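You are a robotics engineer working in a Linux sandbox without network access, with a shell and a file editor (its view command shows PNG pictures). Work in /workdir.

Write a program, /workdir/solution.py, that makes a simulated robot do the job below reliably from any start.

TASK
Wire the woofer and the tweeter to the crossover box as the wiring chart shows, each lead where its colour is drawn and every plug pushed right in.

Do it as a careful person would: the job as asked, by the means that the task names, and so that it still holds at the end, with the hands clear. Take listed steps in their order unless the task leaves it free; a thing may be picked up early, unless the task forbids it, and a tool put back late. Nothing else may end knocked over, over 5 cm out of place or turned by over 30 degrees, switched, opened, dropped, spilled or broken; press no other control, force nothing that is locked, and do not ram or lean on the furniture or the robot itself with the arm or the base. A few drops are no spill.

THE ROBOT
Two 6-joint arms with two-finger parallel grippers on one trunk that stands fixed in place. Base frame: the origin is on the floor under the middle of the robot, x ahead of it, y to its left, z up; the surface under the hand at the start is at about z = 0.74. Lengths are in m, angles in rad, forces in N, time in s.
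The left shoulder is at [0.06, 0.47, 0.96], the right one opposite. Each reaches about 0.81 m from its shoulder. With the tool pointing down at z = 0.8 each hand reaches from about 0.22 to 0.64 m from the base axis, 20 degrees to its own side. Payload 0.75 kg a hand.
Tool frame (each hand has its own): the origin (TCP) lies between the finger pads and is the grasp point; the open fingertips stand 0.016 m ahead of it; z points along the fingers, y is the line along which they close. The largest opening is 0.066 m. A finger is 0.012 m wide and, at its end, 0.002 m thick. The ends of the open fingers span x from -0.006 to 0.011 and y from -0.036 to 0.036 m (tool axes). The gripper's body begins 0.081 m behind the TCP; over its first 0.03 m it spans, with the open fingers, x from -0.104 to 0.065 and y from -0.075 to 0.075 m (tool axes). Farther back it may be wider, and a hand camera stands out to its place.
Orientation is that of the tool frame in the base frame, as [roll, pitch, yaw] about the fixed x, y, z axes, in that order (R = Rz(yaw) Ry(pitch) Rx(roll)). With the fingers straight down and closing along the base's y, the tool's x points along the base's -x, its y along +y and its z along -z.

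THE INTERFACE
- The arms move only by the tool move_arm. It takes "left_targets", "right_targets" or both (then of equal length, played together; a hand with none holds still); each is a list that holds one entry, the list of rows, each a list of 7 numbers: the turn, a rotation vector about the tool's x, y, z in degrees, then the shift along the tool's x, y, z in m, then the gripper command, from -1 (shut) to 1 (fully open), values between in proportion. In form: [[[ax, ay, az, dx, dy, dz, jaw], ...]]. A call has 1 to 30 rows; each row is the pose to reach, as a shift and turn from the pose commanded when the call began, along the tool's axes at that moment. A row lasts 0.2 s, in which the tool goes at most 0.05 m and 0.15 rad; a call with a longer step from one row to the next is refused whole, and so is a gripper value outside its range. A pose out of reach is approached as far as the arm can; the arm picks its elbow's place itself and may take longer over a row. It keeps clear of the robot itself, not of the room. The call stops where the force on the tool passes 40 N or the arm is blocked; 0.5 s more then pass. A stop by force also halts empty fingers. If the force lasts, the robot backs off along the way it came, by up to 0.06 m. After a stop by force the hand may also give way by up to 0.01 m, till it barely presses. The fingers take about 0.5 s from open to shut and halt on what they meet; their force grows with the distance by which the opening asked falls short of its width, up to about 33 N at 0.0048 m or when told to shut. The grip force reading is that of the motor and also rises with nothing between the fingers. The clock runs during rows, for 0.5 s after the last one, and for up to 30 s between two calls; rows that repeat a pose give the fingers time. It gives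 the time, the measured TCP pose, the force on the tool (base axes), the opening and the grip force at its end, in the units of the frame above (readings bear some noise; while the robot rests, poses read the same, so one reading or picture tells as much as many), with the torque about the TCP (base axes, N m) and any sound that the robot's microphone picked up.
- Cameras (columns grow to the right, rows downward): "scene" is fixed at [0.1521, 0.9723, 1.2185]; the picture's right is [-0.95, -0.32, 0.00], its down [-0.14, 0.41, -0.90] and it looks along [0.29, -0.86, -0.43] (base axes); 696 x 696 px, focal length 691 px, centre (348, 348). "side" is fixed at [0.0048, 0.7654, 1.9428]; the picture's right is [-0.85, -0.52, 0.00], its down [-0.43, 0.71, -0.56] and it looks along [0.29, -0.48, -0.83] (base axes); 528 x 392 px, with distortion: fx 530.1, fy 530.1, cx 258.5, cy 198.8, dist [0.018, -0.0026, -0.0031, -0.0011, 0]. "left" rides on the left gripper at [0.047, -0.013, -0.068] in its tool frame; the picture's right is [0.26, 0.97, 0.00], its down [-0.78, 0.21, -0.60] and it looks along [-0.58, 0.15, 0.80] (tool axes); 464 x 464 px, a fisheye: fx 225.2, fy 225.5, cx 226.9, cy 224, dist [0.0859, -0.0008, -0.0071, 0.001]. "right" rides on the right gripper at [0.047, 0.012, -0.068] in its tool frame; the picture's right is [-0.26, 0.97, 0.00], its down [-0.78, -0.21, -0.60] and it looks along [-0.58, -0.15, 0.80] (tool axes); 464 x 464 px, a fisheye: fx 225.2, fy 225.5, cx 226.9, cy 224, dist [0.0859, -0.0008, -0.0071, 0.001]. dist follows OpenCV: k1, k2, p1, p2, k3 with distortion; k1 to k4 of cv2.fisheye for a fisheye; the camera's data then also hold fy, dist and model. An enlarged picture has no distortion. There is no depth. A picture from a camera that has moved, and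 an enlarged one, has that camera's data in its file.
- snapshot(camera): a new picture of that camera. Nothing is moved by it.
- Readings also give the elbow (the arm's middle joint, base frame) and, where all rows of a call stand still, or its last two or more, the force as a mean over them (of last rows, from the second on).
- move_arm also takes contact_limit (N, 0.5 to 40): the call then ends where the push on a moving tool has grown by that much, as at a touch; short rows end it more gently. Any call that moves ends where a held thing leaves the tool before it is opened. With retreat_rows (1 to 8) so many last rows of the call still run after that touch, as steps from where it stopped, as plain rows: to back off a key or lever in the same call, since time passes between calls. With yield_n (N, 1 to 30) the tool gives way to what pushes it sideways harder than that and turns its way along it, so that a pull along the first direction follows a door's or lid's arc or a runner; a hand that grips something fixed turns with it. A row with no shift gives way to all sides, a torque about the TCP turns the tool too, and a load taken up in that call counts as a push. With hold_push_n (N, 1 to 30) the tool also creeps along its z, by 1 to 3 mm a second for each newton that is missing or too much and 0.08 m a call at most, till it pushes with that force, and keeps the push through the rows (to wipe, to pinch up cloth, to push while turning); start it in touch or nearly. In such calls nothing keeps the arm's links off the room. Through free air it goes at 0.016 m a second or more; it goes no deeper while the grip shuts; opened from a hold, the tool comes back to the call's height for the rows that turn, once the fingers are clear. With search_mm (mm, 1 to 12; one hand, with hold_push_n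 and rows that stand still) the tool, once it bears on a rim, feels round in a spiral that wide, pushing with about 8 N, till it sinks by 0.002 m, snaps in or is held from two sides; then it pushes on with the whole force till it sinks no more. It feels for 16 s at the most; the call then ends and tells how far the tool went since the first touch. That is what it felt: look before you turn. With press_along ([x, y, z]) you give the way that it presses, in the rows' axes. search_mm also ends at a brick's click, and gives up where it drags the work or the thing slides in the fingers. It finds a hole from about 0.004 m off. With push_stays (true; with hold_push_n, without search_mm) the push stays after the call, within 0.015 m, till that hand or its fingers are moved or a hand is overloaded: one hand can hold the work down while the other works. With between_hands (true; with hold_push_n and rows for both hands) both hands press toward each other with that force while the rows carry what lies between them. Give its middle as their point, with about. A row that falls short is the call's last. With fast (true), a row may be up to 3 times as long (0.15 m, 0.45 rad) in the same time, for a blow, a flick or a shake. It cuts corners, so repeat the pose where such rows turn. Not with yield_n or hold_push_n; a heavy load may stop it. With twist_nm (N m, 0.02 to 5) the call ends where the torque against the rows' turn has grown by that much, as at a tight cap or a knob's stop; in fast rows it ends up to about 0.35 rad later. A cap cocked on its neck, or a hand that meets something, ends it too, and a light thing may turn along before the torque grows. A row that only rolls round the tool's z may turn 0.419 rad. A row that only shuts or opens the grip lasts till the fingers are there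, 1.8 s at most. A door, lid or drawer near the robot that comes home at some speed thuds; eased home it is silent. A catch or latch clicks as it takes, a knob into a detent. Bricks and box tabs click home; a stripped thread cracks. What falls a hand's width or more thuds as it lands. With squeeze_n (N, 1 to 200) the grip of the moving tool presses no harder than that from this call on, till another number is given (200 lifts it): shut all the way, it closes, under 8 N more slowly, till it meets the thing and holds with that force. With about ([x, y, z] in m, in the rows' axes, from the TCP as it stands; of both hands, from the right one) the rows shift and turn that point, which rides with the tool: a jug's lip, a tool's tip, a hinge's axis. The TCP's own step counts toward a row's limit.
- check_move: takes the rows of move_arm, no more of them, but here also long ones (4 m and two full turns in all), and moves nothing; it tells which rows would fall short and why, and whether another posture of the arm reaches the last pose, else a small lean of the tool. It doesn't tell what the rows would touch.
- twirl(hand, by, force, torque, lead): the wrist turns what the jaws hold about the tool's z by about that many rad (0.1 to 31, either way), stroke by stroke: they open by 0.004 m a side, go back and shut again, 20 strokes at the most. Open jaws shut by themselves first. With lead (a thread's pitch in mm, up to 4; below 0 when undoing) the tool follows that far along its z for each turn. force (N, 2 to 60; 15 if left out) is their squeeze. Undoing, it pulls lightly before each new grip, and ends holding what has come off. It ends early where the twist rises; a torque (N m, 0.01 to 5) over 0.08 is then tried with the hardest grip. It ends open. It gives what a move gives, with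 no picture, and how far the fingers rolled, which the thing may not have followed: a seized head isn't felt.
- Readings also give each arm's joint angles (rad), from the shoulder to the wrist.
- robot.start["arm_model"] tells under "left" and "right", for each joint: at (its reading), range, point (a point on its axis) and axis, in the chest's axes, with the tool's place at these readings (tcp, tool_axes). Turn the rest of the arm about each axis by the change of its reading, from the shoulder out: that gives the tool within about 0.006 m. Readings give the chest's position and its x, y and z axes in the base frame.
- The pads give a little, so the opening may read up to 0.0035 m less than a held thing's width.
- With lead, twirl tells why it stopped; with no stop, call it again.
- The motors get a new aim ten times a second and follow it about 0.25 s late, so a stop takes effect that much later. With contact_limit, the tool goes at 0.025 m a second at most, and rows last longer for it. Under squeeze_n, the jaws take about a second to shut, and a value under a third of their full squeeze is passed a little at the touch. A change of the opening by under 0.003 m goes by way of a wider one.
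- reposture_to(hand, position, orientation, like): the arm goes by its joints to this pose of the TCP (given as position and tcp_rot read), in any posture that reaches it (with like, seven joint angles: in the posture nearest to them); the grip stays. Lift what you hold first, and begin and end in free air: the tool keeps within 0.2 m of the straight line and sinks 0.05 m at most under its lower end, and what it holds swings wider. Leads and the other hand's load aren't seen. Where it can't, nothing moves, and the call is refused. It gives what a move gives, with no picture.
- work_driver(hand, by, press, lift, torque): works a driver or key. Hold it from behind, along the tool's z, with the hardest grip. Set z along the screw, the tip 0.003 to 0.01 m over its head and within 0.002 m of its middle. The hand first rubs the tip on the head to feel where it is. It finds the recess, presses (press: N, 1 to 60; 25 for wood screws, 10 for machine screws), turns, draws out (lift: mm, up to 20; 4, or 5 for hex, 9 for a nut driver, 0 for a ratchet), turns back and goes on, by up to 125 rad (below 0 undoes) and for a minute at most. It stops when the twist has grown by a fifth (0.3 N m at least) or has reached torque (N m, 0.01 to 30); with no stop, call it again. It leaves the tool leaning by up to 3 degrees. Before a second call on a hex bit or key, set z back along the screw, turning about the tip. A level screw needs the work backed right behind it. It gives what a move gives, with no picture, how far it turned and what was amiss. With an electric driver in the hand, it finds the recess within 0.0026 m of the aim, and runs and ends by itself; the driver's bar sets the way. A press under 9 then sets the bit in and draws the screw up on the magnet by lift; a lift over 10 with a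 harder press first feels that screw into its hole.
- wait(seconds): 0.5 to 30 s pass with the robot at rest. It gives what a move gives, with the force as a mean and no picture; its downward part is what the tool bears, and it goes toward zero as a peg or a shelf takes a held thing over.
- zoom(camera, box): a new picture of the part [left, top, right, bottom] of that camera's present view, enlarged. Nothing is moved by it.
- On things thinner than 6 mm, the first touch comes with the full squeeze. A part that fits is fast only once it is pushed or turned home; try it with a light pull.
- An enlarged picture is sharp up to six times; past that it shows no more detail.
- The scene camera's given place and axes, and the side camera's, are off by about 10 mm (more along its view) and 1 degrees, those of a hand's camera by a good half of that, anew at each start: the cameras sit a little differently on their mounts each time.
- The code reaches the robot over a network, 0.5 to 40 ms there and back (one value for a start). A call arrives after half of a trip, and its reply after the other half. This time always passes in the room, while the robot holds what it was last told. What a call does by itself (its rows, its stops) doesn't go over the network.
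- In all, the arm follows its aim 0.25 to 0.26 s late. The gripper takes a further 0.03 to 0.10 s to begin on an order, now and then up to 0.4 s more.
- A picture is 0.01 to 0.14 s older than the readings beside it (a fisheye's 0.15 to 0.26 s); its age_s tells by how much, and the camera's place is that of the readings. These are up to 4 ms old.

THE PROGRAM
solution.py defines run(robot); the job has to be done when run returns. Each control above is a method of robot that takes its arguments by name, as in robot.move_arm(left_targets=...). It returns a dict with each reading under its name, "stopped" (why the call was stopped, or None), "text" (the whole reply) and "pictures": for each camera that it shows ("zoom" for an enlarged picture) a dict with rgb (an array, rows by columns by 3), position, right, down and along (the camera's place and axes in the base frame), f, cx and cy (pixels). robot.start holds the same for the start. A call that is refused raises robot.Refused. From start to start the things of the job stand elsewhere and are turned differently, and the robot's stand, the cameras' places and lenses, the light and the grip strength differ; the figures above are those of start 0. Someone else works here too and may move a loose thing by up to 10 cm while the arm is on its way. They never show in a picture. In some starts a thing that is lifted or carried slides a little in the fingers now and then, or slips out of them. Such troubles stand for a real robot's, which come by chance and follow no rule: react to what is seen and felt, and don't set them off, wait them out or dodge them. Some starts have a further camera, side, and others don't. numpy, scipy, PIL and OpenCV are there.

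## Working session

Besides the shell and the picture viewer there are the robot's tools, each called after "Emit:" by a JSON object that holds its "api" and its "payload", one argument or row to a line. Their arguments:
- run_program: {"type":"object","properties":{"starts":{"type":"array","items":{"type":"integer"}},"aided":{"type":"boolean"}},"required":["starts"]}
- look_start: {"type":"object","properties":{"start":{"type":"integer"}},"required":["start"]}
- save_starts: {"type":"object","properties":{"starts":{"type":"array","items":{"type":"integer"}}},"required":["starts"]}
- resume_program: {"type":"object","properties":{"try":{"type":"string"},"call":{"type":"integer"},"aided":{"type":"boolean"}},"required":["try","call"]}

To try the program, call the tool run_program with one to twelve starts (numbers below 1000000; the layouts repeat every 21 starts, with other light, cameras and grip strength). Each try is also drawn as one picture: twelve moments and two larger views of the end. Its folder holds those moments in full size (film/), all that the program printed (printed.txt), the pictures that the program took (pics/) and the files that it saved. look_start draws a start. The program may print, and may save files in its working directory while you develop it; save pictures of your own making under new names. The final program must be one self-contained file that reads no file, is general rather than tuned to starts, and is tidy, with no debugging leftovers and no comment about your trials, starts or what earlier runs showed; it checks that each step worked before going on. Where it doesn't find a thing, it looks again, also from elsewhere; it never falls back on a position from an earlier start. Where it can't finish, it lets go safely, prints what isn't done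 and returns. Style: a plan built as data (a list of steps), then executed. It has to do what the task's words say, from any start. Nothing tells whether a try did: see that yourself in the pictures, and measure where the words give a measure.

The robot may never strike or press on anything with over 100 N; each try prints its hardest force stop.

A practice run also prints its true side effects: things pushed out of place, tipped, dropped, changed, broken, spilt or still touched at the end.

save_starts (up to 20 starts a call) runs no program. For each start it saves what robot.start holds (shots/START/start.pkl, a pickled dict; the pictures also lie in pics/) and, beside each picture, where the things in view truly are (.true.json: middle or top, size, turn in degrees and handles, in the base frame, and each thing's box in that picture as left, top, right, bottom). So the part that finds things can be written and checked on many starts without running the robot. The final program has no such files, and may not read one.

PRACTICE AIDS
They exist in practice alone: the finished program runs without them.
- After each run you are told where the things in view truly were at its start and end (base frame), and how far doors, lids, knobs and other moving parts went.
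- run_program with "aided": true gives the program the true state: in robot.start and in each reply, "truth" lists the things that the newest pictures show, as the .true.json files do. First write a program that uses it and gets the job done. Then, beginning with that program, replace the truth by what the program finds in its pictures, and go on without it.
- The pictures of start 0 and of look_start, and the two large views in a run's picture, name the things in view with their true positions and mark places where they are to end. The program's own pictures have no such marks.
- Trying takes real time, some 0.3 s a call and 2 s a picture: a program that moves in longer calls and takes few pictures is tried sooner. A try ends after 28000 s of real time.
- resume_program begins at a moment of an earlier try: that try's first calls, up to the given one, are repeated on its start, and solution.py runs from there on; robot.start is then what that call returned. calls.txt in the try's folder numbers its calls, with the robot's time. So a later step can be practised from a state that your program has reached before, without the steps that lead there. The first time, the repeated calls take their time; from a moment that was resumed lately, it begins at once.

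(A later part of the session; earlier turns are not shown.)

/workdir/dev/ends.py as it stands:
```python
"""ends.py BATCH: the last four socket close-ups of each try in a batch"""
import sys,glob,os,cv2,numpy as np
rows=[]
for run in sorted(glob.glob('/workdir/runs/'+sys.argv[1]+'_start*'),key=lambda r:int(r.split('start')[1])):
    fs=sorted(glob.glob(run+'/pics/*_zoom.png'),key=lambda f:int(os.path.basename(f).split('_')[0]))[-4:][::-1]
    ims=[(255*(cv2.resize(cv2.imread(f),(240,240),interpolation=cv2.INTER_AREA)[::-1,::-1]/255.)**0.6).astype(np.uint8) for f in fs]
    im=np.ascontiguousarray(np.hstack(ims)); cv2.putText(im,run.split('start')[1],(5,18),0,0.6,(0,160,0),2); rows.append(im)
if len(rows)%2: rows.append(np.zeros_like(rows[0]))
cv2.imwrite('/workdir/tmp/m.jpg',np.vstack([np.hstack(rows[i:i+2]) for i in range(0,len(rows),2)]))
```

View /workdir/tmp/m.jpg

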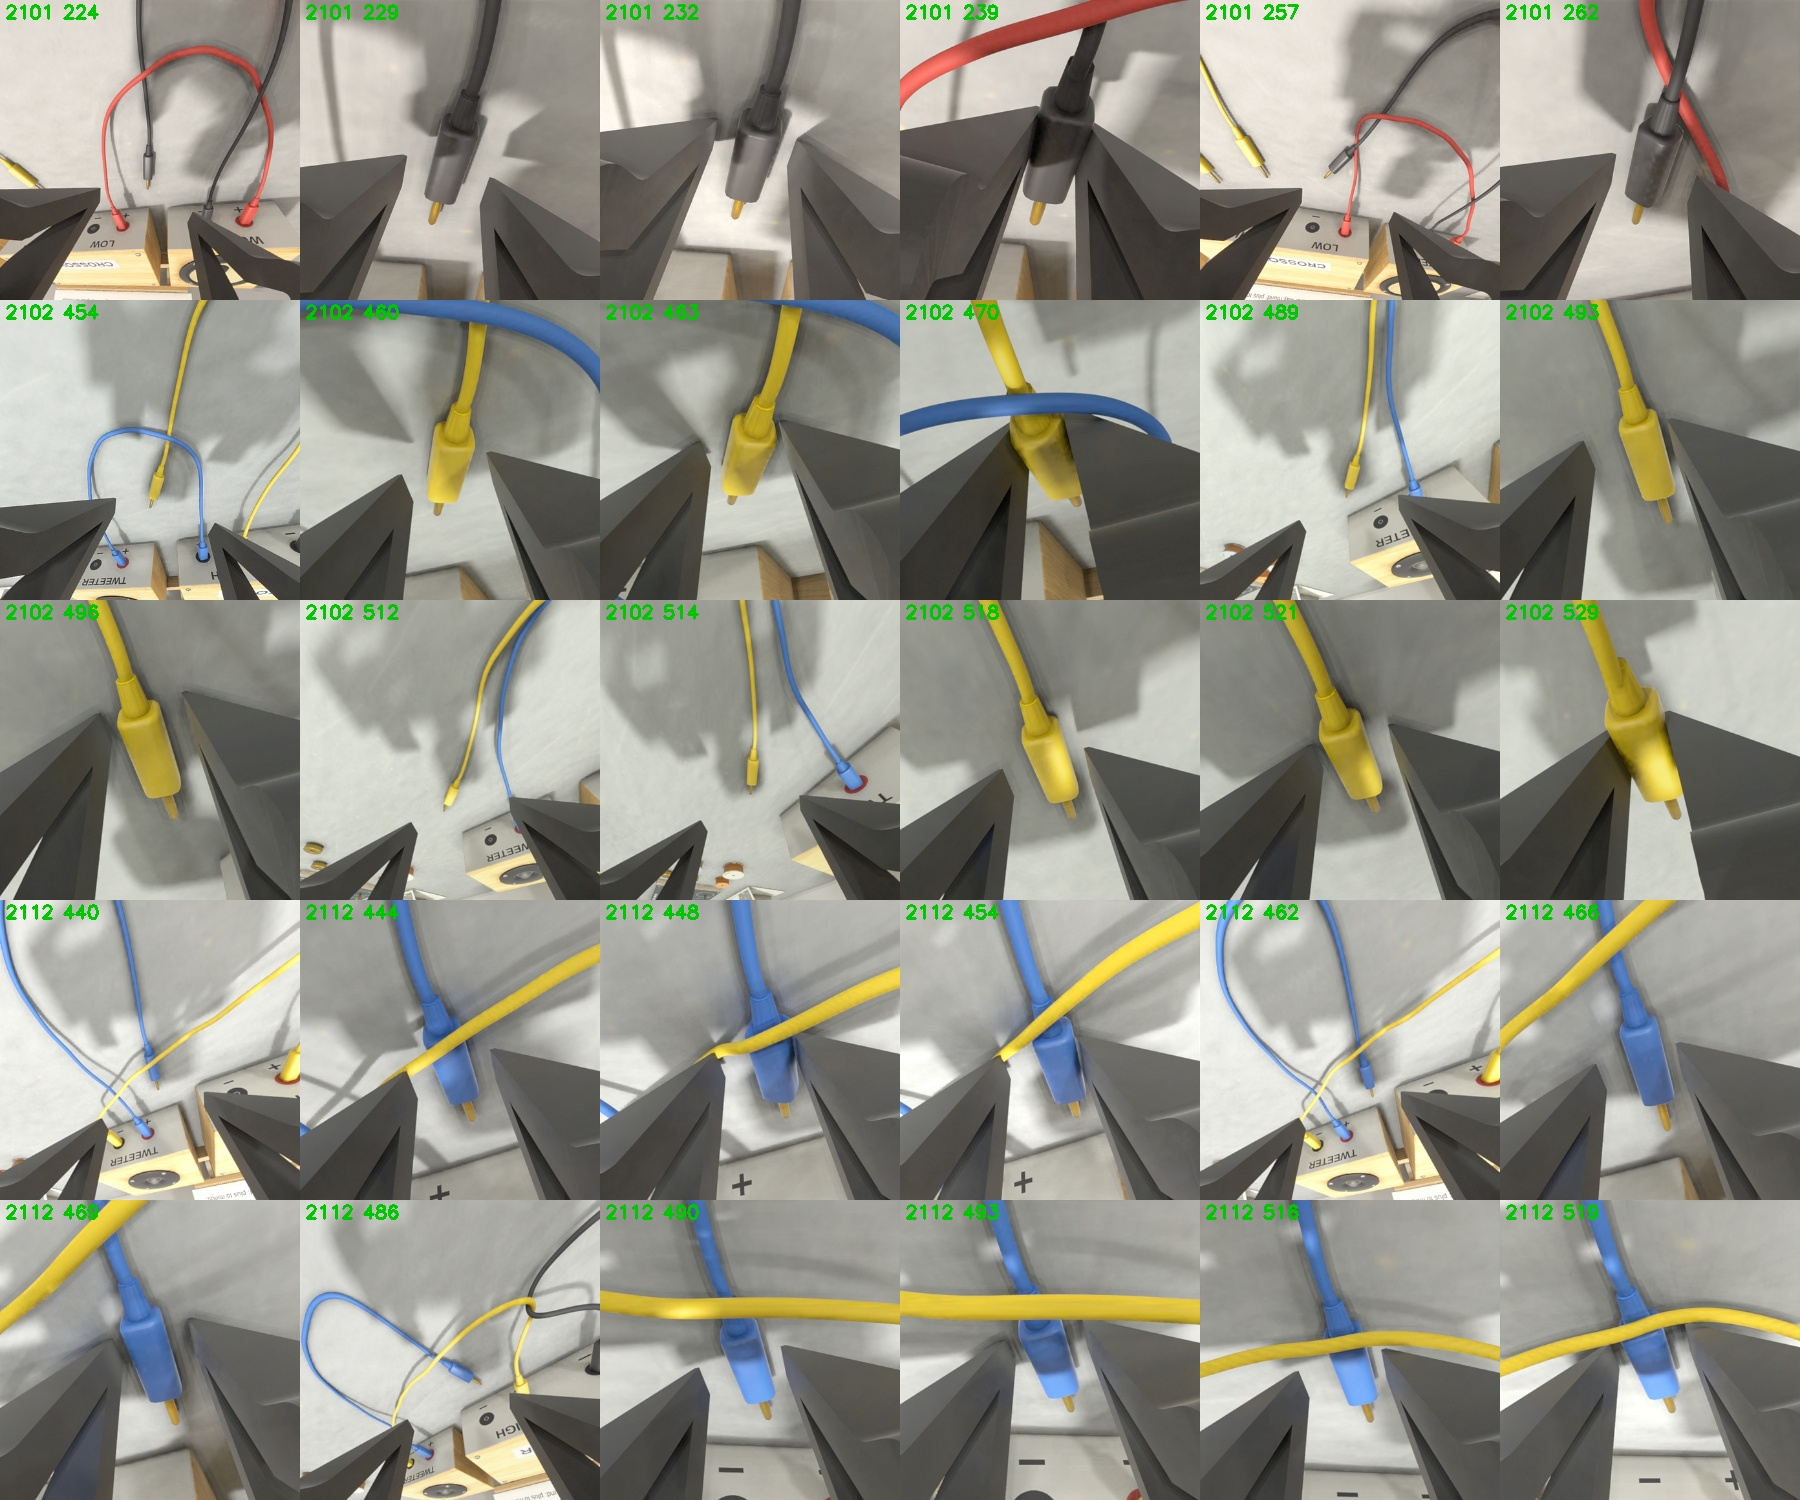

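Emit:
{"api": "run_program", "payload": {
  "starts": [525001,525003,525006,525012,525013,525018,840001,840008,840009,840012,840013,840020]
}}

```text
start 525001: the program ran to its end; ended at 549 s after 474 calls; force stops 0; side effects: none; picture: runs/050_start525001/film.png
truly, at the start (base frame, m): red test lead middle [0.306, 0.187, 0.743]; red plug middle [0.399, 0.24, 0.746], turned -81.0 degrees; red plug middle [0.427, 0.166, 0.746], turned -85.0 degrees; black test lead middle [0.311, 0.172, 0.744]; black plug middle [0.423, 0.202, 0.746], turned -98.0 degrees; black plug middle [0.413, 0.121, 0.746], turned -95.0 degrees; yellow test lead middle [0.301, -0.121, 0.743]; yellow plug middle [0.391, -0.049, 0.746], turned -72.0 degrees; yellow plug middle [0.416, -0.125, 0.746], turned -72.0 degrees; blue test lead middle [0.283, -0.309, 0.743]; blue plug middle [0.364, -0.227, 0.746], turned -65.0 degrees; blue plug middle [0.397, -0.3, 0.746], turned -65.0 degrees; tweeter test box middle [0.532, -0.274, 0.784], turned -94.0 degrees; crossover box middle [0.546, -0.009, 0.782], turned -89.0 degrees; woofer test box middle [0.548, 0.227, 0.784], turned -92.0 degrees
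truly, at the end (base frame, m): red test lead middle [0.362, 0.17, 0.759]; red plug middle [0.463, 0.256, 0.78], turned -92.0 degrees; red plug middle [0.458, 0.079, 0.78], turned -89.0 degrees; black test lead middle [0.36, 0.116, 0.762]; black plug middle [0.462, 0.204, 0.78], turned -91.0 degrees; black plug middle [0.459, 0.027, 0.78], turned -89.0 degrees; yellow test lead middle [0.363, -0.167, 0.763]; yellow plug middle [0.461, -0.049, 0.78], turned -89.0 degrees; yellow plug middle [0.444, -0.293, 0.78], turned -94.0 degrees; blue test lead middle [0.352, -0.166, 0.76]; blue plug middle [0.462, -0.101, 0.78], turned -89.0 degrees; blue plug middle [0.448, -0.241, 0.78], turned -94.0 degrees; thumb nut middle [0.31, -0.585, 0.747], turned -90.0 degrees; grey coil middle [0.39, -0.575, 0.749], turned -65.0 degrees; new diaphragm middle [0.335, 0.605, 0.748], turned -98.0 degrees; cream coil middle [0.485, -0.555, 0.753], turned -105.0 degrees
All eight plugs are right in.

start 525003: the program ran to its end; ended at 547 s after 478 calls; force stops 0; side effects: none; picture: runs/050_start525003/film.png
truly, at the start (base frame, m): red test lead middle [0.316, 0.106, 0.743]; red plug middle [0.404, 0.18, 0.746], turned -70.0 degrees; red plug middle [0.431, 0.104, 0.746], turned -70.0 degrees; black test lead middle [0.272, -0.023, 0.743]; black plug middle [0.384, -0.003, 0.746], turned -97.0 degrees; black plug middle [0.372, -0.085, 0.747], turned -104.0 degrees; yellow test lead middle [0.32, -0.128, 0.743]; yellow plug middle [0.431, -0.126, 0.746], turned -110.0 degrees; yellow plug middle [0.411, -0.205, 0.746], turned -111.0 degrees; blue test lead middle [0.284, -0.259, 0.743]; blue plug middle [0.398, -0.251, 0.746], turned -106.0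 degrees; blue plug middle [0.376, -0.328, 0.746], turned -106.0 degrees; woofer test box middle [0.6, 0.185, 0.784], turned -90.0 degrees; tweeter test box middle [0.595, -0.325, 0.784], turned -93.0 degrees; crossover box middle [0.588, -0.069, 0.782], turned -89.0 degrees
truly, at the end (base frame, m): red test lead middle [0.41, 0.117, 0.759]; red plug middle [0.514, 0.211, 0.78], turned -90.0 degrees; red plug middle [0.501, 0.02, 0.78], turned -89.0 degrees; black test lead middle [0.41, 0.067, 0.76]; black plug middle [0.514, 0.159, 0.78], turned -90.0 degrees; black plug middle [0.502, -0.032, 0.78], turned -89.0 degrees; yellow test lead middle [0.414, -0.227, 0.763]; yellow plug middle [0.503, -0.108, 0.78], turned -89.0 degrees; yellow plug middle [0.508, -0.347, 0.78], turned -93.0 degrees; blue test lead middle [0.403, -0.227, 0.76]; blue plug middle [0.504, -0.16, 0.78], turned -89.0 degrees; blue plug middle [0.51, -0.295, 0.78], turned -93.0 degrees; new diaphragm middle [0.385, 0.555, 0.748], turned -98.0 degrees; thumb nut middle [0.36, -0.635, 0.747], turned -90.0 degrees; grey coil middle [0.44, -0.625, 0.749], turned -65.0 degrees; reject tray middle [0.525, 0.535, 0.752], turned -90.0 degrees
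All eight plugs are right in.

start 525006: the program ran to its end; ended at 571 s after 473 calls; force stops 0; side effects: none; picture: runs/050_start525006/film.png
truly, at the start (base frame, m): red test lead middle [0.354, 0.295, 0.745]; red plug middle [0.432, 0.381, 0.746], turned -65.0 degrees; red plug middle [0.467, 0.309, 0.746], turned -61.0 degrees; black test lead middle [0.362, 0.241, 0.743]; black plug middle [0.477, 0.236, 0.746], turned -112.0 degrees; black plug middle [0.446, 0.162, 0.746], turned -113.0 degrees; yellow test lead middle [0.366, 0.015, 0.743]; yellow plug middle [0.475, 0.05, 0.746], turned -93.0 degrees; yellow plug middle [0.472, -0.03, 0.746], turned -93.0 degrees; blue test lead middle [0.366, -0.144, 0.743]; blue plug middle [0.468, -0.09, 0.746], turned -82.0 degrees; blue plug middle [0.478, -0.169, 0.746], turned -82.0 degrees; woofer test box middle [0.63, 0.389, 0.784], turned -91.0 degrees; crossover box middle [0.65, 0.135, 0.782], turned -90.0 degrees
truly, at the end (base frame, m): red test lead middle [0.457, 0.318, 0.758]; red plug middle [0.544, 0.416, 0.78], turned -90.0 degrees; red plug middle [0.564, 0.225, 0.78], turned -90.0 degrees; black test lead middle [0.457, 0.266, 0.759]; black plug middle [0.544, 0.364, 0.78], turned -90.0 degrees; black plug middle [0.564, 0.173, 0.78], turned -90.0 degrees; yellow test lead middle [0.471, -0.023, 0.762]; yellow plug middle [0.564, 0.097, 0.78], turned -90.0 degrees; yellow plug middle [0.556, -0.149, 0.78], turned -95.0 degrees; blue test lead middle [0.46, -0.042, 0.764]; blue plug middle [0.564, 0.045, 0.78], turned -89.0 degrees; blue plug middle [0.56, -0.097, 0.78], turned -95.0 degrees; thumb nut middle [0.41, -0.435, 0.747], turned -90.0 degrees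; thumb nut middle [0.44, -0.51, 0.747], turned -90.0 degrees; grey coil middle [0.49, -0.425, 0.749], turned -65.0 degrees; thumb nut middle [0.51, -0.51, 0.747], turned -90.0 degrees
All eight plugs are right in.

start 525012: the program ran to its end; ended at 794 s after 659 calls; force stops 2, the hardest at 40 N; side effects: none; picture: runs/050_start525012/film.png
truly, at the start (base frame, m): red test lead middle [0.257, 0.286, 0.743]; red plug middle [0.371, 0.278, 0.746], turned -114.0 degrees; red plug middle [0.338, 0.205, 0.746], turned -114.0 degrees; black test lead middle [0.246, 0.054, 0.744]; black plug middle [0.343, 0.114, 0.746], turned -78.0 degrees; black plug middle [0.359, 0.037, 0.746], turned -79.0 degrees; yellow test lead middle [0.256, -0.032, 0.744]; yellow plug middle [0.367, -0.051, 0.746], turned -117.0 degrees; yellow plug middle [0.332, -0.12, 0.746], turned -121.0 degrees; blue test lead middle [0.287, -0.18, 0.743]; blue plug middle [0.401, -0.194, 0.746], turned -117.0 degrees; blue plug middle [0.364, -0.265, 0.746], turned -117.0 degrees; tweeter test box middle [0.547, -0.264, 0.784], turned -90.0 degrees; crossover box middle [0.534, -0.027, 0.782], turned -93.0 degrees; woofer test box middle [0.523, 0.225, 0.784], turned -93.0 degrees; cream coil middle [0.485, -0.555, 0.753], turned -105.0 degrees
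truly, at the end (base frame, m): red test lead middle [0.347, 0.161, 0.759]; red plug middle [0.438, 0.255, 0.78], turned -92.0 degrees; red plug middle [0.453, 0.067, 0.78], turned -93.0 degrees; black test lead middle [0.381, 0.068, 0.771]; black plug middle [0.436, 0.202, 0.78], turned -91.0 degrees; black plug middle [0.449, 0.015, 0.78], turned -93.0 degrees; yellow test lead middle [0.36, -0.137, 0.788]; yellow plug middle [0.446, -0.06, 0.78], turned -94.0 degrees; yellow plug middle [0.41, -0.288, 0.78], turned -90.0 degrees; blue test lead middle [0.326, -0.161, 0.764]; blue plug middle [0.443, -0.112, 0.78], turned -93.0 degrees; blue plug middle [0.41, -0.236, 0.78], turned -90.0 degrees; thumb nut middle [0.31, -0.585, 0.747], turned -90.0 degrees; grey coil middle [0.39, -0.575, 0.749], turned -65.0 degrees; new diaphragm middle [0.335, 0.605, 0.748], turned -98.0 degrees; cream coil middle [0.485, -0.555, 0.753], turned -105.0 degrees
the yellow plug in HIGH +: the fingers do not get round the yellow plug
the yellow plug in HIGH +: the left hand bears on something
the yellow plug in HIGH +: the left arm stopped in row 5 (left hand): the force on the tool passed its limit at 40 N (the readings are from after the stop); the commanded pose is now the measured one
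the blue plug in HIGH -: the fingers do not get round the blue plug
the blue plug in HIGH -: a lead pulls at the blue plug
the blue plug in HIGH -: the fingers do not get round the blue plug
the blue plug in HIGH -: a lead pulls at the blue plug
the blue plug in HIGH -: the right hand bears on something
letting go: the right arm stopped in row 3 (right hand): the force on the tool passed its limit at 40 N (the readings are from after the stop); the commanded pose is now the measured one
All eight plugs are right in.

start 525013: the program ran to its end; ended at 594 s after 505 calls; force stops 0; side effects: none; picture: runs/050_start525013/film.png
truly, at the start (base frame, m): red test lead middle [0.283, 0.229, 0.743]; red plug middle [0.377, 0.295, 0.746], turned -75.0 degrees; red plug middle [0.397, 0.218, 0.746], turned -75.0 degrees; black test lead middle [0.324, 0.027, 0.744]; black plug middle [0.397, 0.115, 0.746], turned -58.0 degrees; black plug middle [0.431, 0.056, 0.746], turned -55.0 degrees; yellow test lead middle [0.341, -0.081, 0.744]; yellow plug middle [0.435, -0.023, 0.746], turned -82.0 degrees; yellow plug middle [0.458, -0.098, 0.746], turned -78.0 degrees; blue test lead middle [0.255, -0.135, 0.742]; blue plug middle [0.357, -0.08, 0.746], turned -78.0 degrees; blue plug middle [0.367, -0.158, 0.746], turned -82.0 degrees; tweeter test box middle [0.575, -0.218, 0.784], turned -90.0 degrees; crossover box middle [0.588, 0.024, 0.782], turned -87.0 degrees; woofer test box middle [0.59, 0.289, 0.784], turned -83.0 degrees
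truly, at the end (base frame, m): red test lead middle [0.406, 0.199, 0.757]; red plug middle [0.501, 0.304, 0.78], turned -82.0 degrees; red plug middle [0.497, 0.109, 0.78], turned -87.0 degrees; black test lead middle [0.408, 0.15, 0.757]; black plug middle [0.508, 0.252, 0.78], turned -82.0 degrees; black plug middle [0.5, 0.057, 0.78], turned -87.0 degrees; yellow test lead middle [0.404, -0.132, 0.762]; yellow plug middle [0.505, -0.019, 0.78], turned -87.0 degrees; yellow plug middle [0.49, -0.245, 0.78], turned -90.0 degrees; blue test lead middle [0.394, -0.131, 0.76]; blue plug middle [0.508, -0.07, 0.78], turned -87.0 degrees; blue plug middle [0.489, -0.193, 0.78], turned -90.0 degrees; thumb nut middle [0.36, -0.535, 0.747], turned -90.0 degrees; grey coil middle [0.44, -0.525, 0.749], turned -65.0 degrees; thumb nut middle [0.39, -0.61, 0.747], turned -90.0 degrees; thumb nut middle [0.46, -0.61, 0.747], turned -90.0 degrees
the yellow plug in HIGH +: the yellow plug is not where it lay
the yellow plug in HIGH +: the yellow plug is not where it lay
All eight plugs are right in.

start 525018: the program ran to its end; ended at 523 s after 456 calls; force stops 0; side effects: none; picture: runs/050_start525018/film.png
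truly, at the start (base frame, m): red test lead middle [0.272, 0.303, 0.743]; red plug middle [0.352, 0.385, 0.746], turned -65.0 degrees; red plug middle [0.386, 0.313, 0.746], turned -65.0 degrees; black test lead middle [0.314, 0.108, 0.744]; black plug middle [0.403, 0.182, 0.746], turned -70.0 degrees; black plug middle [0.427, 0.104, 0.746], turned -71.0 degrees; yellow test lead middle [0.361, 0.042, 0.743]; yellow plug middle [0.474, 0.02, 0.746], turned -121.0 degrees; yellow plug middle [0.432, -0.048, 0.746], turned -121.0 degrees; blue test lead middle [0.35, -0.216, 0.743]; blue plug middle [0.463, -0.197, 0.746], turned -101.0 degrees; blue plug middle [0.448, -0.275, 0.746], turned -101.0 degrees; tweeter test box middle [0.593, -0.159, 0.784], turned -89.0 degrees; crossover box middle [0.6, 0.085, 0.782], turned -90.0 degrees; woofer test box middle [0.581, 0.32, 0.784], turned -85.0 degrees
truly, at the end (base frame, m): red test lead middle [0.402, 0.248, 0.761]; red plug middle [0.493, 0.338, 0.78], turned -85.0 degrees; red plug middle [0.514, 0.175, 0.78], turned -90.0 degrees; black test lead middle [0.404, 0.199, 0.759]; black plug middle [0.497, 0.286, 0.78], turned -85.0 degrees; black plug middle [0.514, 0.123, 0.78], turned -90.0 degrees; yellow test lead middle [0.419, -0.069, 0.763]; yellow plug middle [0.514, 0.047, 0.78], turned -90.0 degrees; yellow plug middle [0.508, -0.186, 0.78], turned -89.0 degrees; blue test lead middle [0.406, -0.066, 0.762]; blue plug middle [0.514, -0.005, 0.78], turned -90.0 degrees; blue plug middle [0.507, -0.134, 0.78], turned -89.0 degrees; thumb nut middle [0.36, -0.485, 0.747], turned -90.0 degrees; grey coil middle [0.44, -0.475, 0.749], turned -65.0 degrees; thumb nut middle [0.39, -0.56, 0.747],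 turned -90.0 degrees; thumb nut middle [0.46, -0.56, 0.747], turned -90.0 degrees
All eight plugs are right in.

start 840001: the program ran to its end; ended at 589 s after 508 calls; force stops 0; side effects: none; picture: runs/050_start840001/film.png
truly, at the start (base frame, m): red test lead middle [0.306, 0.187, 0.743]; red plug middle [0.399, 0.24, 0.746], turned -81.0 degrees; red plug middle [0.427, 0.166, 0.746], turned -85.0 degrees; black test lead middle [0.311, 0.172, 0.744]; black plug middle [0.423, 0.202, 0.746], turned -98.0 degrees; black plug middle [0.413, 0.121, 0.746], turned -95.0 degrees; yellow test lead middle [0.301, -0.121, 0.743]; yellow plug middle [0.391, -0.049, 0.746], turned -72.0 degrees; yellow plug middle [0.416, -0.125, 0.746], turned -72.0 degrees; blue test lead middle [0.283, -0.309, 0.743]; blue plug middle [0.364, -0.227, 0.746], turned -65.0 degrees; blue plug middle [0.397, -0.3, 0.746], turned -65.0 degrees; tweeter test box middle [0.532, -0.274, 0.784], turned -94.0 degrees; woofer test box middle [0.548, 0.227, 0.784], turned -92.0 degrees; crossover box middle [0.546, -0.009, 0.782], turned -89.0 degrees
truly, at the end (base frame, m): red test lead middle [0.364, 0.15, 0.765]; red plug middle [0.463, 0.256, 0.78], turned -91.0 degrees; red plug middle [0.46, 0.08, 0.78], turned -89.0 degrees; black test lead middle [0.362, 0.122, 0.764]; black plug middle [0.462, 0.204, 0.78], turned -92.0 degrees; black plug middle [0.46, 0.028, 0.78], turned -89.0 degrees; yellow test lead middle [0.363, -0.166, 0.763]; yellow plug middle [0.461, -0.048, 0.78], turned -89.0 degrees; yellow plug middle [0.444, -0.293, 0.78], turned -94.0 degrees; blue test lead middle [0.352, -0.165, 0.76]; blue plug middle [0.462, -0.1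, 0.78], turned -89.0 degrees; blue plug middle [0.448, -0.242, 0.78], turned -94.0 degrees; thumb nut middle [0.31, -0.585, 0.747], turned -90.0 degrees; grey coil middle [0.39, -0.575, 0.749], turned -65.0 degrees; new diaphragm middle [0.335, 0.605, 0.748], turned -98.0 degrees; cream coil middle [0.485, -0.555, 0.753], turned -105.0 degrees
the black plug in LOW -: a lead pulls at the black plug
All eight plugs are right in.

start 840008: the program ran to its end; ended at 504 s after 450 calls; force stops 0; side effects: none; picture: runs/050_start840008/film.png
truly, at the start (base frame, m): red test lead middle [0.257, 0.428, 0.742]; red plug middle [0.37, 0.407, 0.746], turned -121.0 degrees; red plug middle [0.328, 0.338, 0.746], turned -121.0 degrees; black test lead middle [0.279, 0.213, 0.743]; black plug middle [0.393, 0.232, 0.746], turned -101.0 degrees; black plug middle [0.378, 0.154, 0.746], turned -101.0 degrees; yellow test lead middle [0.315, 0.014, 0.743]; yellow plug middle [0.42, 0.06, 0.746], turned -87.0 degrees; yellow plug middle [0.425, -0.02, 0.746], turned -87.0 degrees; blue test lead middle [0.254, -0.055, 0.743]; blue plug middle [0.367, -0.081, 0.746], turned -121.0 degrees; blue plug middle [0.322, -0.147, 0.746], turned -125.0 degrees; tweeter test box middle [0.585, -0.105, 0.784], turned -88.0 degrees; crossover box middle [0.581, 0.134, 0.782], turned -94.0 degrees; woofer test box middle [0.575, 0.391, 0.784], turned -89.0 degrees
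truly, at the end (base frame, m): red test lead middle [0.396, 0.323, 0.761]; red plug middle [0.489, 0.416, 0.78], turned -89.0 degrees; red plug middle [0.502, 0.23, 0.78], turned -94.0 degrees; black test lead middle [0.395, 0.272, 0.759]; black plug middle [0.489, 0.364, 0.78], turned -89.0 degrees; black plug middle [0.499, 0.178, 0.78], turned -94.0 degrees; yellow test lead middle [0.408, -0.017, 0.763]; yellow plug middle [0.493, 0.102, 0.78], turned -94.0 degrees; yellow plug middle [0.502, -0.134, 0.78], turned -87.0 degrees; blue test lead middle [0.391, -0.017, 0.76]; blue plug middle [0.489, 0.051, 0.78], turned -94.0 degrees; blue plug middle [0.5, -0.082, 0.78], turned -87.0 degrees; thumb nut middle [0.36, -0.435, 0.747], turned -90.0 degrees; thumb nut middle [0.39, -0.51, 0.747], turned -90.0 degrees; grey coil middle [0.44, -0.425, 0.749], turned -65.0 degrees; thumb nut middle [0.46, -0.51, 0.747], turned -90.0 degrees
All eight plugs are right in.

start 840009: the program ran to its end; ended at 565 s after 481 calls; force stops 0; side effects: none; picture: runs/050_start840009/film.png
truly, at the start (base frame, m): red test lead middle [0.342, 0.136, 0.743]; red plug middle [0.445, 0.187, 0.746], turned -84.0 degrees; red plug middle [0.453, 0.107, 0.746], turned -84.0 degrees; black test lead middle [0.357, -0.044, 0.743]; black plug middle [0.446, 0.028, 0.746], turned -71.0 degrees; black plug middle [0.472, -0.047, 0.746], turned -71.0 degrees; yellow test lead middle [0.347, -0.166, 0.743]; yellow plug middle [0.439, -0.097, 0.746], turned -73.0 degrees; yellow plug middle [0.462, -0.173, 0.746], turned -73.0 degrees; blue test lead middle [0.406, -0.316, 0.743]; blue plug middle [0.518, -0.342, 0.746], turned -123.0 degrees; blue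 plug middle [0.475, -0.409, 0.746], turned -123.0 degrees; woofer test box middle [0.643, 0.193, 0.784], turned -92.0 degrees; crossover box middle [0.65, -0.065, 0.782], turned -90.0 degrees; tweeter test box middle [0.649, -0.296, 0.784], turned -90.0 degrees
truly, at the end (base frame, m): red test lead middle [0.464, 0.123, 0.759]; red plug middle [0.557, 0.221, 0.78], turned -91.0 degrees; red plug middle [0.564, 0.025, 0.78], turned -90.0 degrees; black test lead middle [0.463, 0.07, 0.761]; black plug middle [0.556, 0.169, 0.78], turned -91.0 degrees; black plug middle [0.564, -0.027, 0.78], turned -90.0 degrees; yellow test lead middle [0.467, -0.214, 0.766]; yellow plug middle [0.564, -0.103, 0.78], turned -90.0 degrees; yellow plug middle [0.563, -0.322, 0.78], turned -90.0 degrees; blue test lead middle [0.461, -0.208, 0.761]; blue plug middle [0.564, -0.155, 0.78], turned -90.0 degrees; blue plug middle [0.563, -0.27, 0.78], turned -90.0 degrees; new diaphragm middle [0.435, 0.555, 0.748], turned -98.0 degrees; thumb nut middle [0.41, -0.635, 0.747], turned -90.0 degrees; grey coil middle [0.49, -0.625, 0.749], turned -65.0 degrees; reject tray middle [0.575, 0.535, 0.752], turned -90.0 degrees
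All eight plugs are right in.

start 840012: the program ran to its end; ended at 619 s after 538 calls; force stops 0; side effects: none; picture: runs/050_start840012/film.png
truly, at the start (base frame, m): red test lead middle [0.257, 0.286, 0.743]; red plug middle [0.371, 0.278, 0.746], turned -114.0 degrees; red plug middle [0.338, 0.205, 0.746], turned -114.0 degrees; black test lead middle [0.246, 0.054, 0.744]; black plug middle [0.343, 0.114, 0.746], turned -78.0 degrees; black plug middle [0.359, 0.037, 0.746], turned -79.0 degrees; yellow test lead middle [0.256, -0.032, 0.744]; yellow plug middle [0.367, -0.051, 0.746], turned -117.0 degrees; yellow plug middle [0.332, -0.12, 0.746], turned -121.0 degrees; blue test lead middle [0.287, -0.18, 0.743]; blue plug middle [0.401, -0.194, 0.746], turned -117.0 degrees; blue plug middle [0.364, -0.265, 0.746], turned -117.0 degrees; tweeter test box middle [0.547, -0.264, 0.784], turned -90.0 degrees; crossover box middle [0.534, -0.027, 0.782], turned -93.0 degrees; woofer test box middle [0.523, 0.225, 0.784], turned -93.0 degrees
truly, at the end (base frame, m): red test lead middle [0.347, 0.161, 0.759]; red plug middle [0.438, 0.255, 0.78], turned -92.0 degrees; red plug middle [0.453, 0.067, 0.78], turned -93.0 degrees; black test lead middle [0.378, 0.066, 0.771]; black plug middle [0.436, 0.203, 0.78], turned -92.0 degrees; black plug middle [0.45, 0.015, 0.78], turned -93.0 degrees; yellow test lead middle [0.372, -0.146, 0.782]; yellow plug middle [0.446, -0.06, 0.78], turned -94.0 degrees; yellow plug middle [0.459, -0.287, 0.78], turned -92.0 degrees; blue test lead middle [0.349, -0.178, 0.758]; blue plug middle [0.443, -0.112, 0.78], turned -93.0 degrees; blue plug middle [0.46, -0.235, 0.78],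 turned -91.0 degrees; thumb nut middle [0.31, -0.585, 0.747], turned -90.0 degrees; grey coil middle [0.39, -0.575, 0.749], turned -65.0 degrees; new diaphragm middle [0.335, 0.605, 0.748], turned -98.0 degrees; cream coil middle [0.485, -0.555, 0.753], turned -105.0 degrees
the blue plug in HIGH -: a lead pulls at the blue plug
the blue plug in HIGH -: a lead pulls at the blue plug
the blue plug in HIGH -: the fingers do not get round the blue plug
All eight plugs are right in.

start 840013: the program ran to its end; ended at 588 s after 497 calls; force stops 0; side effects: none; picture: runs/050_start840013/film.png
truly, at the start (base frame, m): red test lead middle [0.283, 0.229, 0.743]; red plug middle [0.377, 0.295, 0.746], turned -75.0 degrees; red plug middle [0.397, 0.218, 0.746], turned -75.0 degrees; black test lead middle [0.324, 0.027, 0.744]; black plug middle [0.397, 0.115, 0.746], turned -58.0 degrees; black plug middle [0.431, 0.056, 0.746], turned -55.0 degrees; yellow test lead middle [0.341, -0.081, 0.744]; yellow plug middle [0.435, -0.023, 0.746], turned -82.0 degrees; yellow plug middle [0.458, -0.098, 0.746], turned -78.0 degrees; blue test lead middle [0.255, -0.135, 0.742]; blue plug middle [0.357, -0.08, 0.746], turned -78.0 degrees; blue plug middle [0.367, -0.158, 0.746], turned -82.0 degrees; tweeter test box middle [0.575, -0.218, 0.784], turned -90.0 degrees; woofer test box middle [0.59, 0.289, 0.784], turned -83.0 degrees; crossover box middle [0.588, 0.024, 0.782], turned -87.0 degrees
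truly, at the end (base frame, m): red test lead middle [0.402, 0.205, 0.759]; red plug middle [0.501, 0.304, 0.78], turned -82.0 degrees; red plug middle [0.497, 0.109, 0.78], turned -87.0 degrees; black test lead middle [0.409, 0.146, 0.758]; black plug middle [0.508, 0.252, 0.78], turned -82.0 degrees; black plug middle [0.5, 0.057, 0.78], turned -87.0 degrees; yellow test lead middle [0.404, -0.132, 0.762]; yellow plug middle [0.505, -0.019, 0.78], turned -87.0 degrees; yellow plug middle [0.489, -0.245, 0.78], turned -90.0 degrees; blue test lead middle [0.394, -0.131, 0.76]; blue plug middle [0.508, -0.07, 0.78], turned -87.0 degrees; blue plug middle [0.489, -0.193, 0.78], turned -90.0 degrees; thumb nut middle [0.36, -0.535, 0.747], turned -90.0 degrees; grey coil middle [0.44, -0.525, 0.749], turned -65.0 degrees; thumb nut middle [0.39, -0.61, 0.747], turned -90.0 degrees; cream coil middle [0.535, -0.505, 0.753], turned -105.0 degrees
All eight plugs are right in.

start 840020: the program ran to its end; ended at 571 s after 499 calls; force stops 0; side effects: none; picture: runs/050_start840020/film.png
truly, at the start (base frame, m): red test lead middle [0.282, 0.198, 0.743]; red plug middle [0.37, 0.272, 0.746], turned -70.0 degrees; red plug middle [0.397, 0.197, 0.746], turned -70.0 degrees; black test lead middle [0.255, 0.024, 0.744]; black plug middle [0.355, 0.081, 0.746], turned -77.0 degrees; black plug middle [0.368, 0.004, 0.746], turned -84.0 degrees; yellow test lead middle [0.251, -0.078, 0.743]; yellow plug middle [0.364, -0.074, 0.746], turned -111.0 degrees; yellow plug middle [0.34, -0.154, 0.746], turned -110.0 degrees; blue test lead middle [0.28, -0.221, 0.743]; blue plug middle [0.392, -0.195, 0.746], turned -97.0 degrees; blue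 plug middle [0.381, -0.275, 0.746], turned -97.0 degrees; crossover box middle [0.537, -0.022, 0.782], turned -88.0 degrees; tweeter test box middle [0.528, -0.282, 0.784], turned -94.0 degrees; woofer test box middle [0.541, 0.237, 0.784], turned -88.0 degrees
truly, at the end (base frame, m): red test lead middle [0.355, 0.163, 0.759]; red plug middle [0.455, 0.26, 0.78], turned -88.0 degrees; red plug middle [0.448, 0.065, 0.78], turned -88.0 degrees; black test lead middle [0.353, 0.113, 0.768]; black plug middle [0.456, 0.208, 0.78], turned -88.0 degrees; black plug middle [0.45, 0.013, 0.78], turned -88.0 degrees; yellow test lead middle [0.354, -0.179, 0.764]; yellow plug middle [0.453, -0.063, 0.78], turned -88.0 degrees; yellow plug middle [0.44, -0.302, 0.78], turned -94.0 degrees; blue test lead middle [0.345, -0.178, 0.76]; blue plug middle [0.455, -0.115, 0.78], turned -88.0 degrees; blue plug middle [0.444, -0.25, 0.78], turned -94.0 degrees; thumb nut middle [0.31, -0.585, 0.747], turned -90.0 degrees; grey coil middle [0.39, -0.575, 0.749], turned -65.0 degrees; new diaphragm middle [0.335, 0.605, 0.748], turned -98.0 degrees; cream coil middle [0.485, -0.555, 0.753], turned -105.0 degrees
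All eight plugs are right in.
```

```bash
cd /workdir; cmp solution.py dev/old/048/solution_final.py && echo same; sed -n 1,50p solution.py; grep -n "#" solution.py | cut -c1-150 | sed -n 1,70p; grep -n "print(" solution.py; python3 dev/ends.py 050
```

```text
same
"""Wires the woofer and the tweeter to the crossover box as the wiring chart shows.

The hand cameras find the sockets, the chart and the plugs. Each plug is then taken by its barrel, looked at
in the fingers, pushed into its socket till it snaps home, and looked at again once the hand has let go.
The plan is a list of steps; a step that does not work ends with the hand let go and is tried afresh.

Lengths are in m, angles in rad, forces in N; poses are 4x4 matrices in the base frame unless said otherwise.
"""

from collections import Counter, namedtuple
from copy import copy
from dataclasses import dataclass, replace
from functools import cache, partial

import cv2
import numpy as np
from scipy.optimize import least_squares
from scipy.spatial.transform import Rotation

MM = 0.001
DEG = np.pi / 180
TABLE = 0.74


class Trouble(Exception):
    """A step did not work; the text says what was seen or felt."""


# ---------------------------------------------------------------- poses


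def pose(shift=(0, 0, 0), turn=(0, 0, 0)):
    """A 4x4 pose from a shift and a rotation vector."""
    T = np.eye(4)
    T[:3, :3] = cv2.Rodrigues(np.array(turn, float))[0]
    T[:3, 3] = shift
    return T


def inv(T):
    return np.linalg.inv(T)


def apply(T, points):
    return np.asarray(points) @ T[:3, :3].T + T[:3, 3]


def turn_of(T):
    return Rotation.from_matrix(T[:3, :3]).as_rotvec()

29:# ---------------------------------------------------------------- poses
77:# ---------------------------------------------------------------- pictures
210:# ---------------------------------------------------------------- the fingers
212:# One finger in the tool frame, y counted outward from its pad: three straight edges of its
213:# outline with the side on which they are free, and two convex solids that cover it.
257:# ---------------------------------------------------------------- a pair of sockets
259:# The pair's frame lies on the panel midway between its sockets: x into the box, y left, z up.
344:# ---------------------------------------------------------------- a plug
346:# The plug's frame lies in the middle of its barrel: x along the pin, z up.
352:# Channel weights in which each colour is darker than the table.
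520:# ---------------------------------------------------------------- the chart
550:# ---------------------------------------------------------------- an arm
765:# ---------------------------------------------------------------- the boxes
818:# ---------------------------------------------------------------- holds and leads
835:    taken: np.ndarray  # its pose in the tool frame as meant; plug is that as last seen
836:    lean: float = 0.0  # its roll in the socket
837:    skew: float = 0.0  # how far the shutting fingers turn it on the table
955:# ---------------------------------------------------------------- the job
962:LIKELY = 0.58  # the score from which a plug counts as found
963:# Where the pin is aimed, to the left of and above a socket's middle, one try after the other.
965:# The rows from which the hands look the table over: x, the pitch in degrees, and the places to either side.
967:# The hand's way with a lead hanging from it, from where the far plug is to lie; y is toward the held plug's socket.
969:PATIENCE = 3000  # s after which no step is repeated
982:        self.loose = {colour: [] for colour in COLOURS}  # (score, pose) of the plugs on the table, the surest first
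983:        self.missed = []  # where a plug was thought to lie and did not
984:        self.gaps = {}  # for each socket with a plug in it, how much of the pin shows
985:        self.begun = set()  # the sockets at which a plug has been pushed
986:        self.takes = Counter()  # for each socket, how often in a row the taking of its plug has been begun
992:        self.laid = []  # where plugs have been laid down
994:    # ------------------------------------------------------------ the bench as known
1042:    # ------------------------------------------------------------ choosing holds and places
1114:    # ------------------------------------------------------------ getting about
1147:    # ------------------------------------------------------------ looking round
1315:    # ------------------------------------------------------------ taking a plug
1488:    # ------------------------------------------------------------ plugging in
1614:    # ------------------------------------------------------------ the steps
1669:# ---------------------------------------------------------------- the plan
1683:                print(f"{step.name}: {trouble}")
1687:                    print(f"letting go: {trouble}")
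1707:    print("Not done: the plugs for " + ", ".join(undone) if undone else "All eight plugs are right in.")
```

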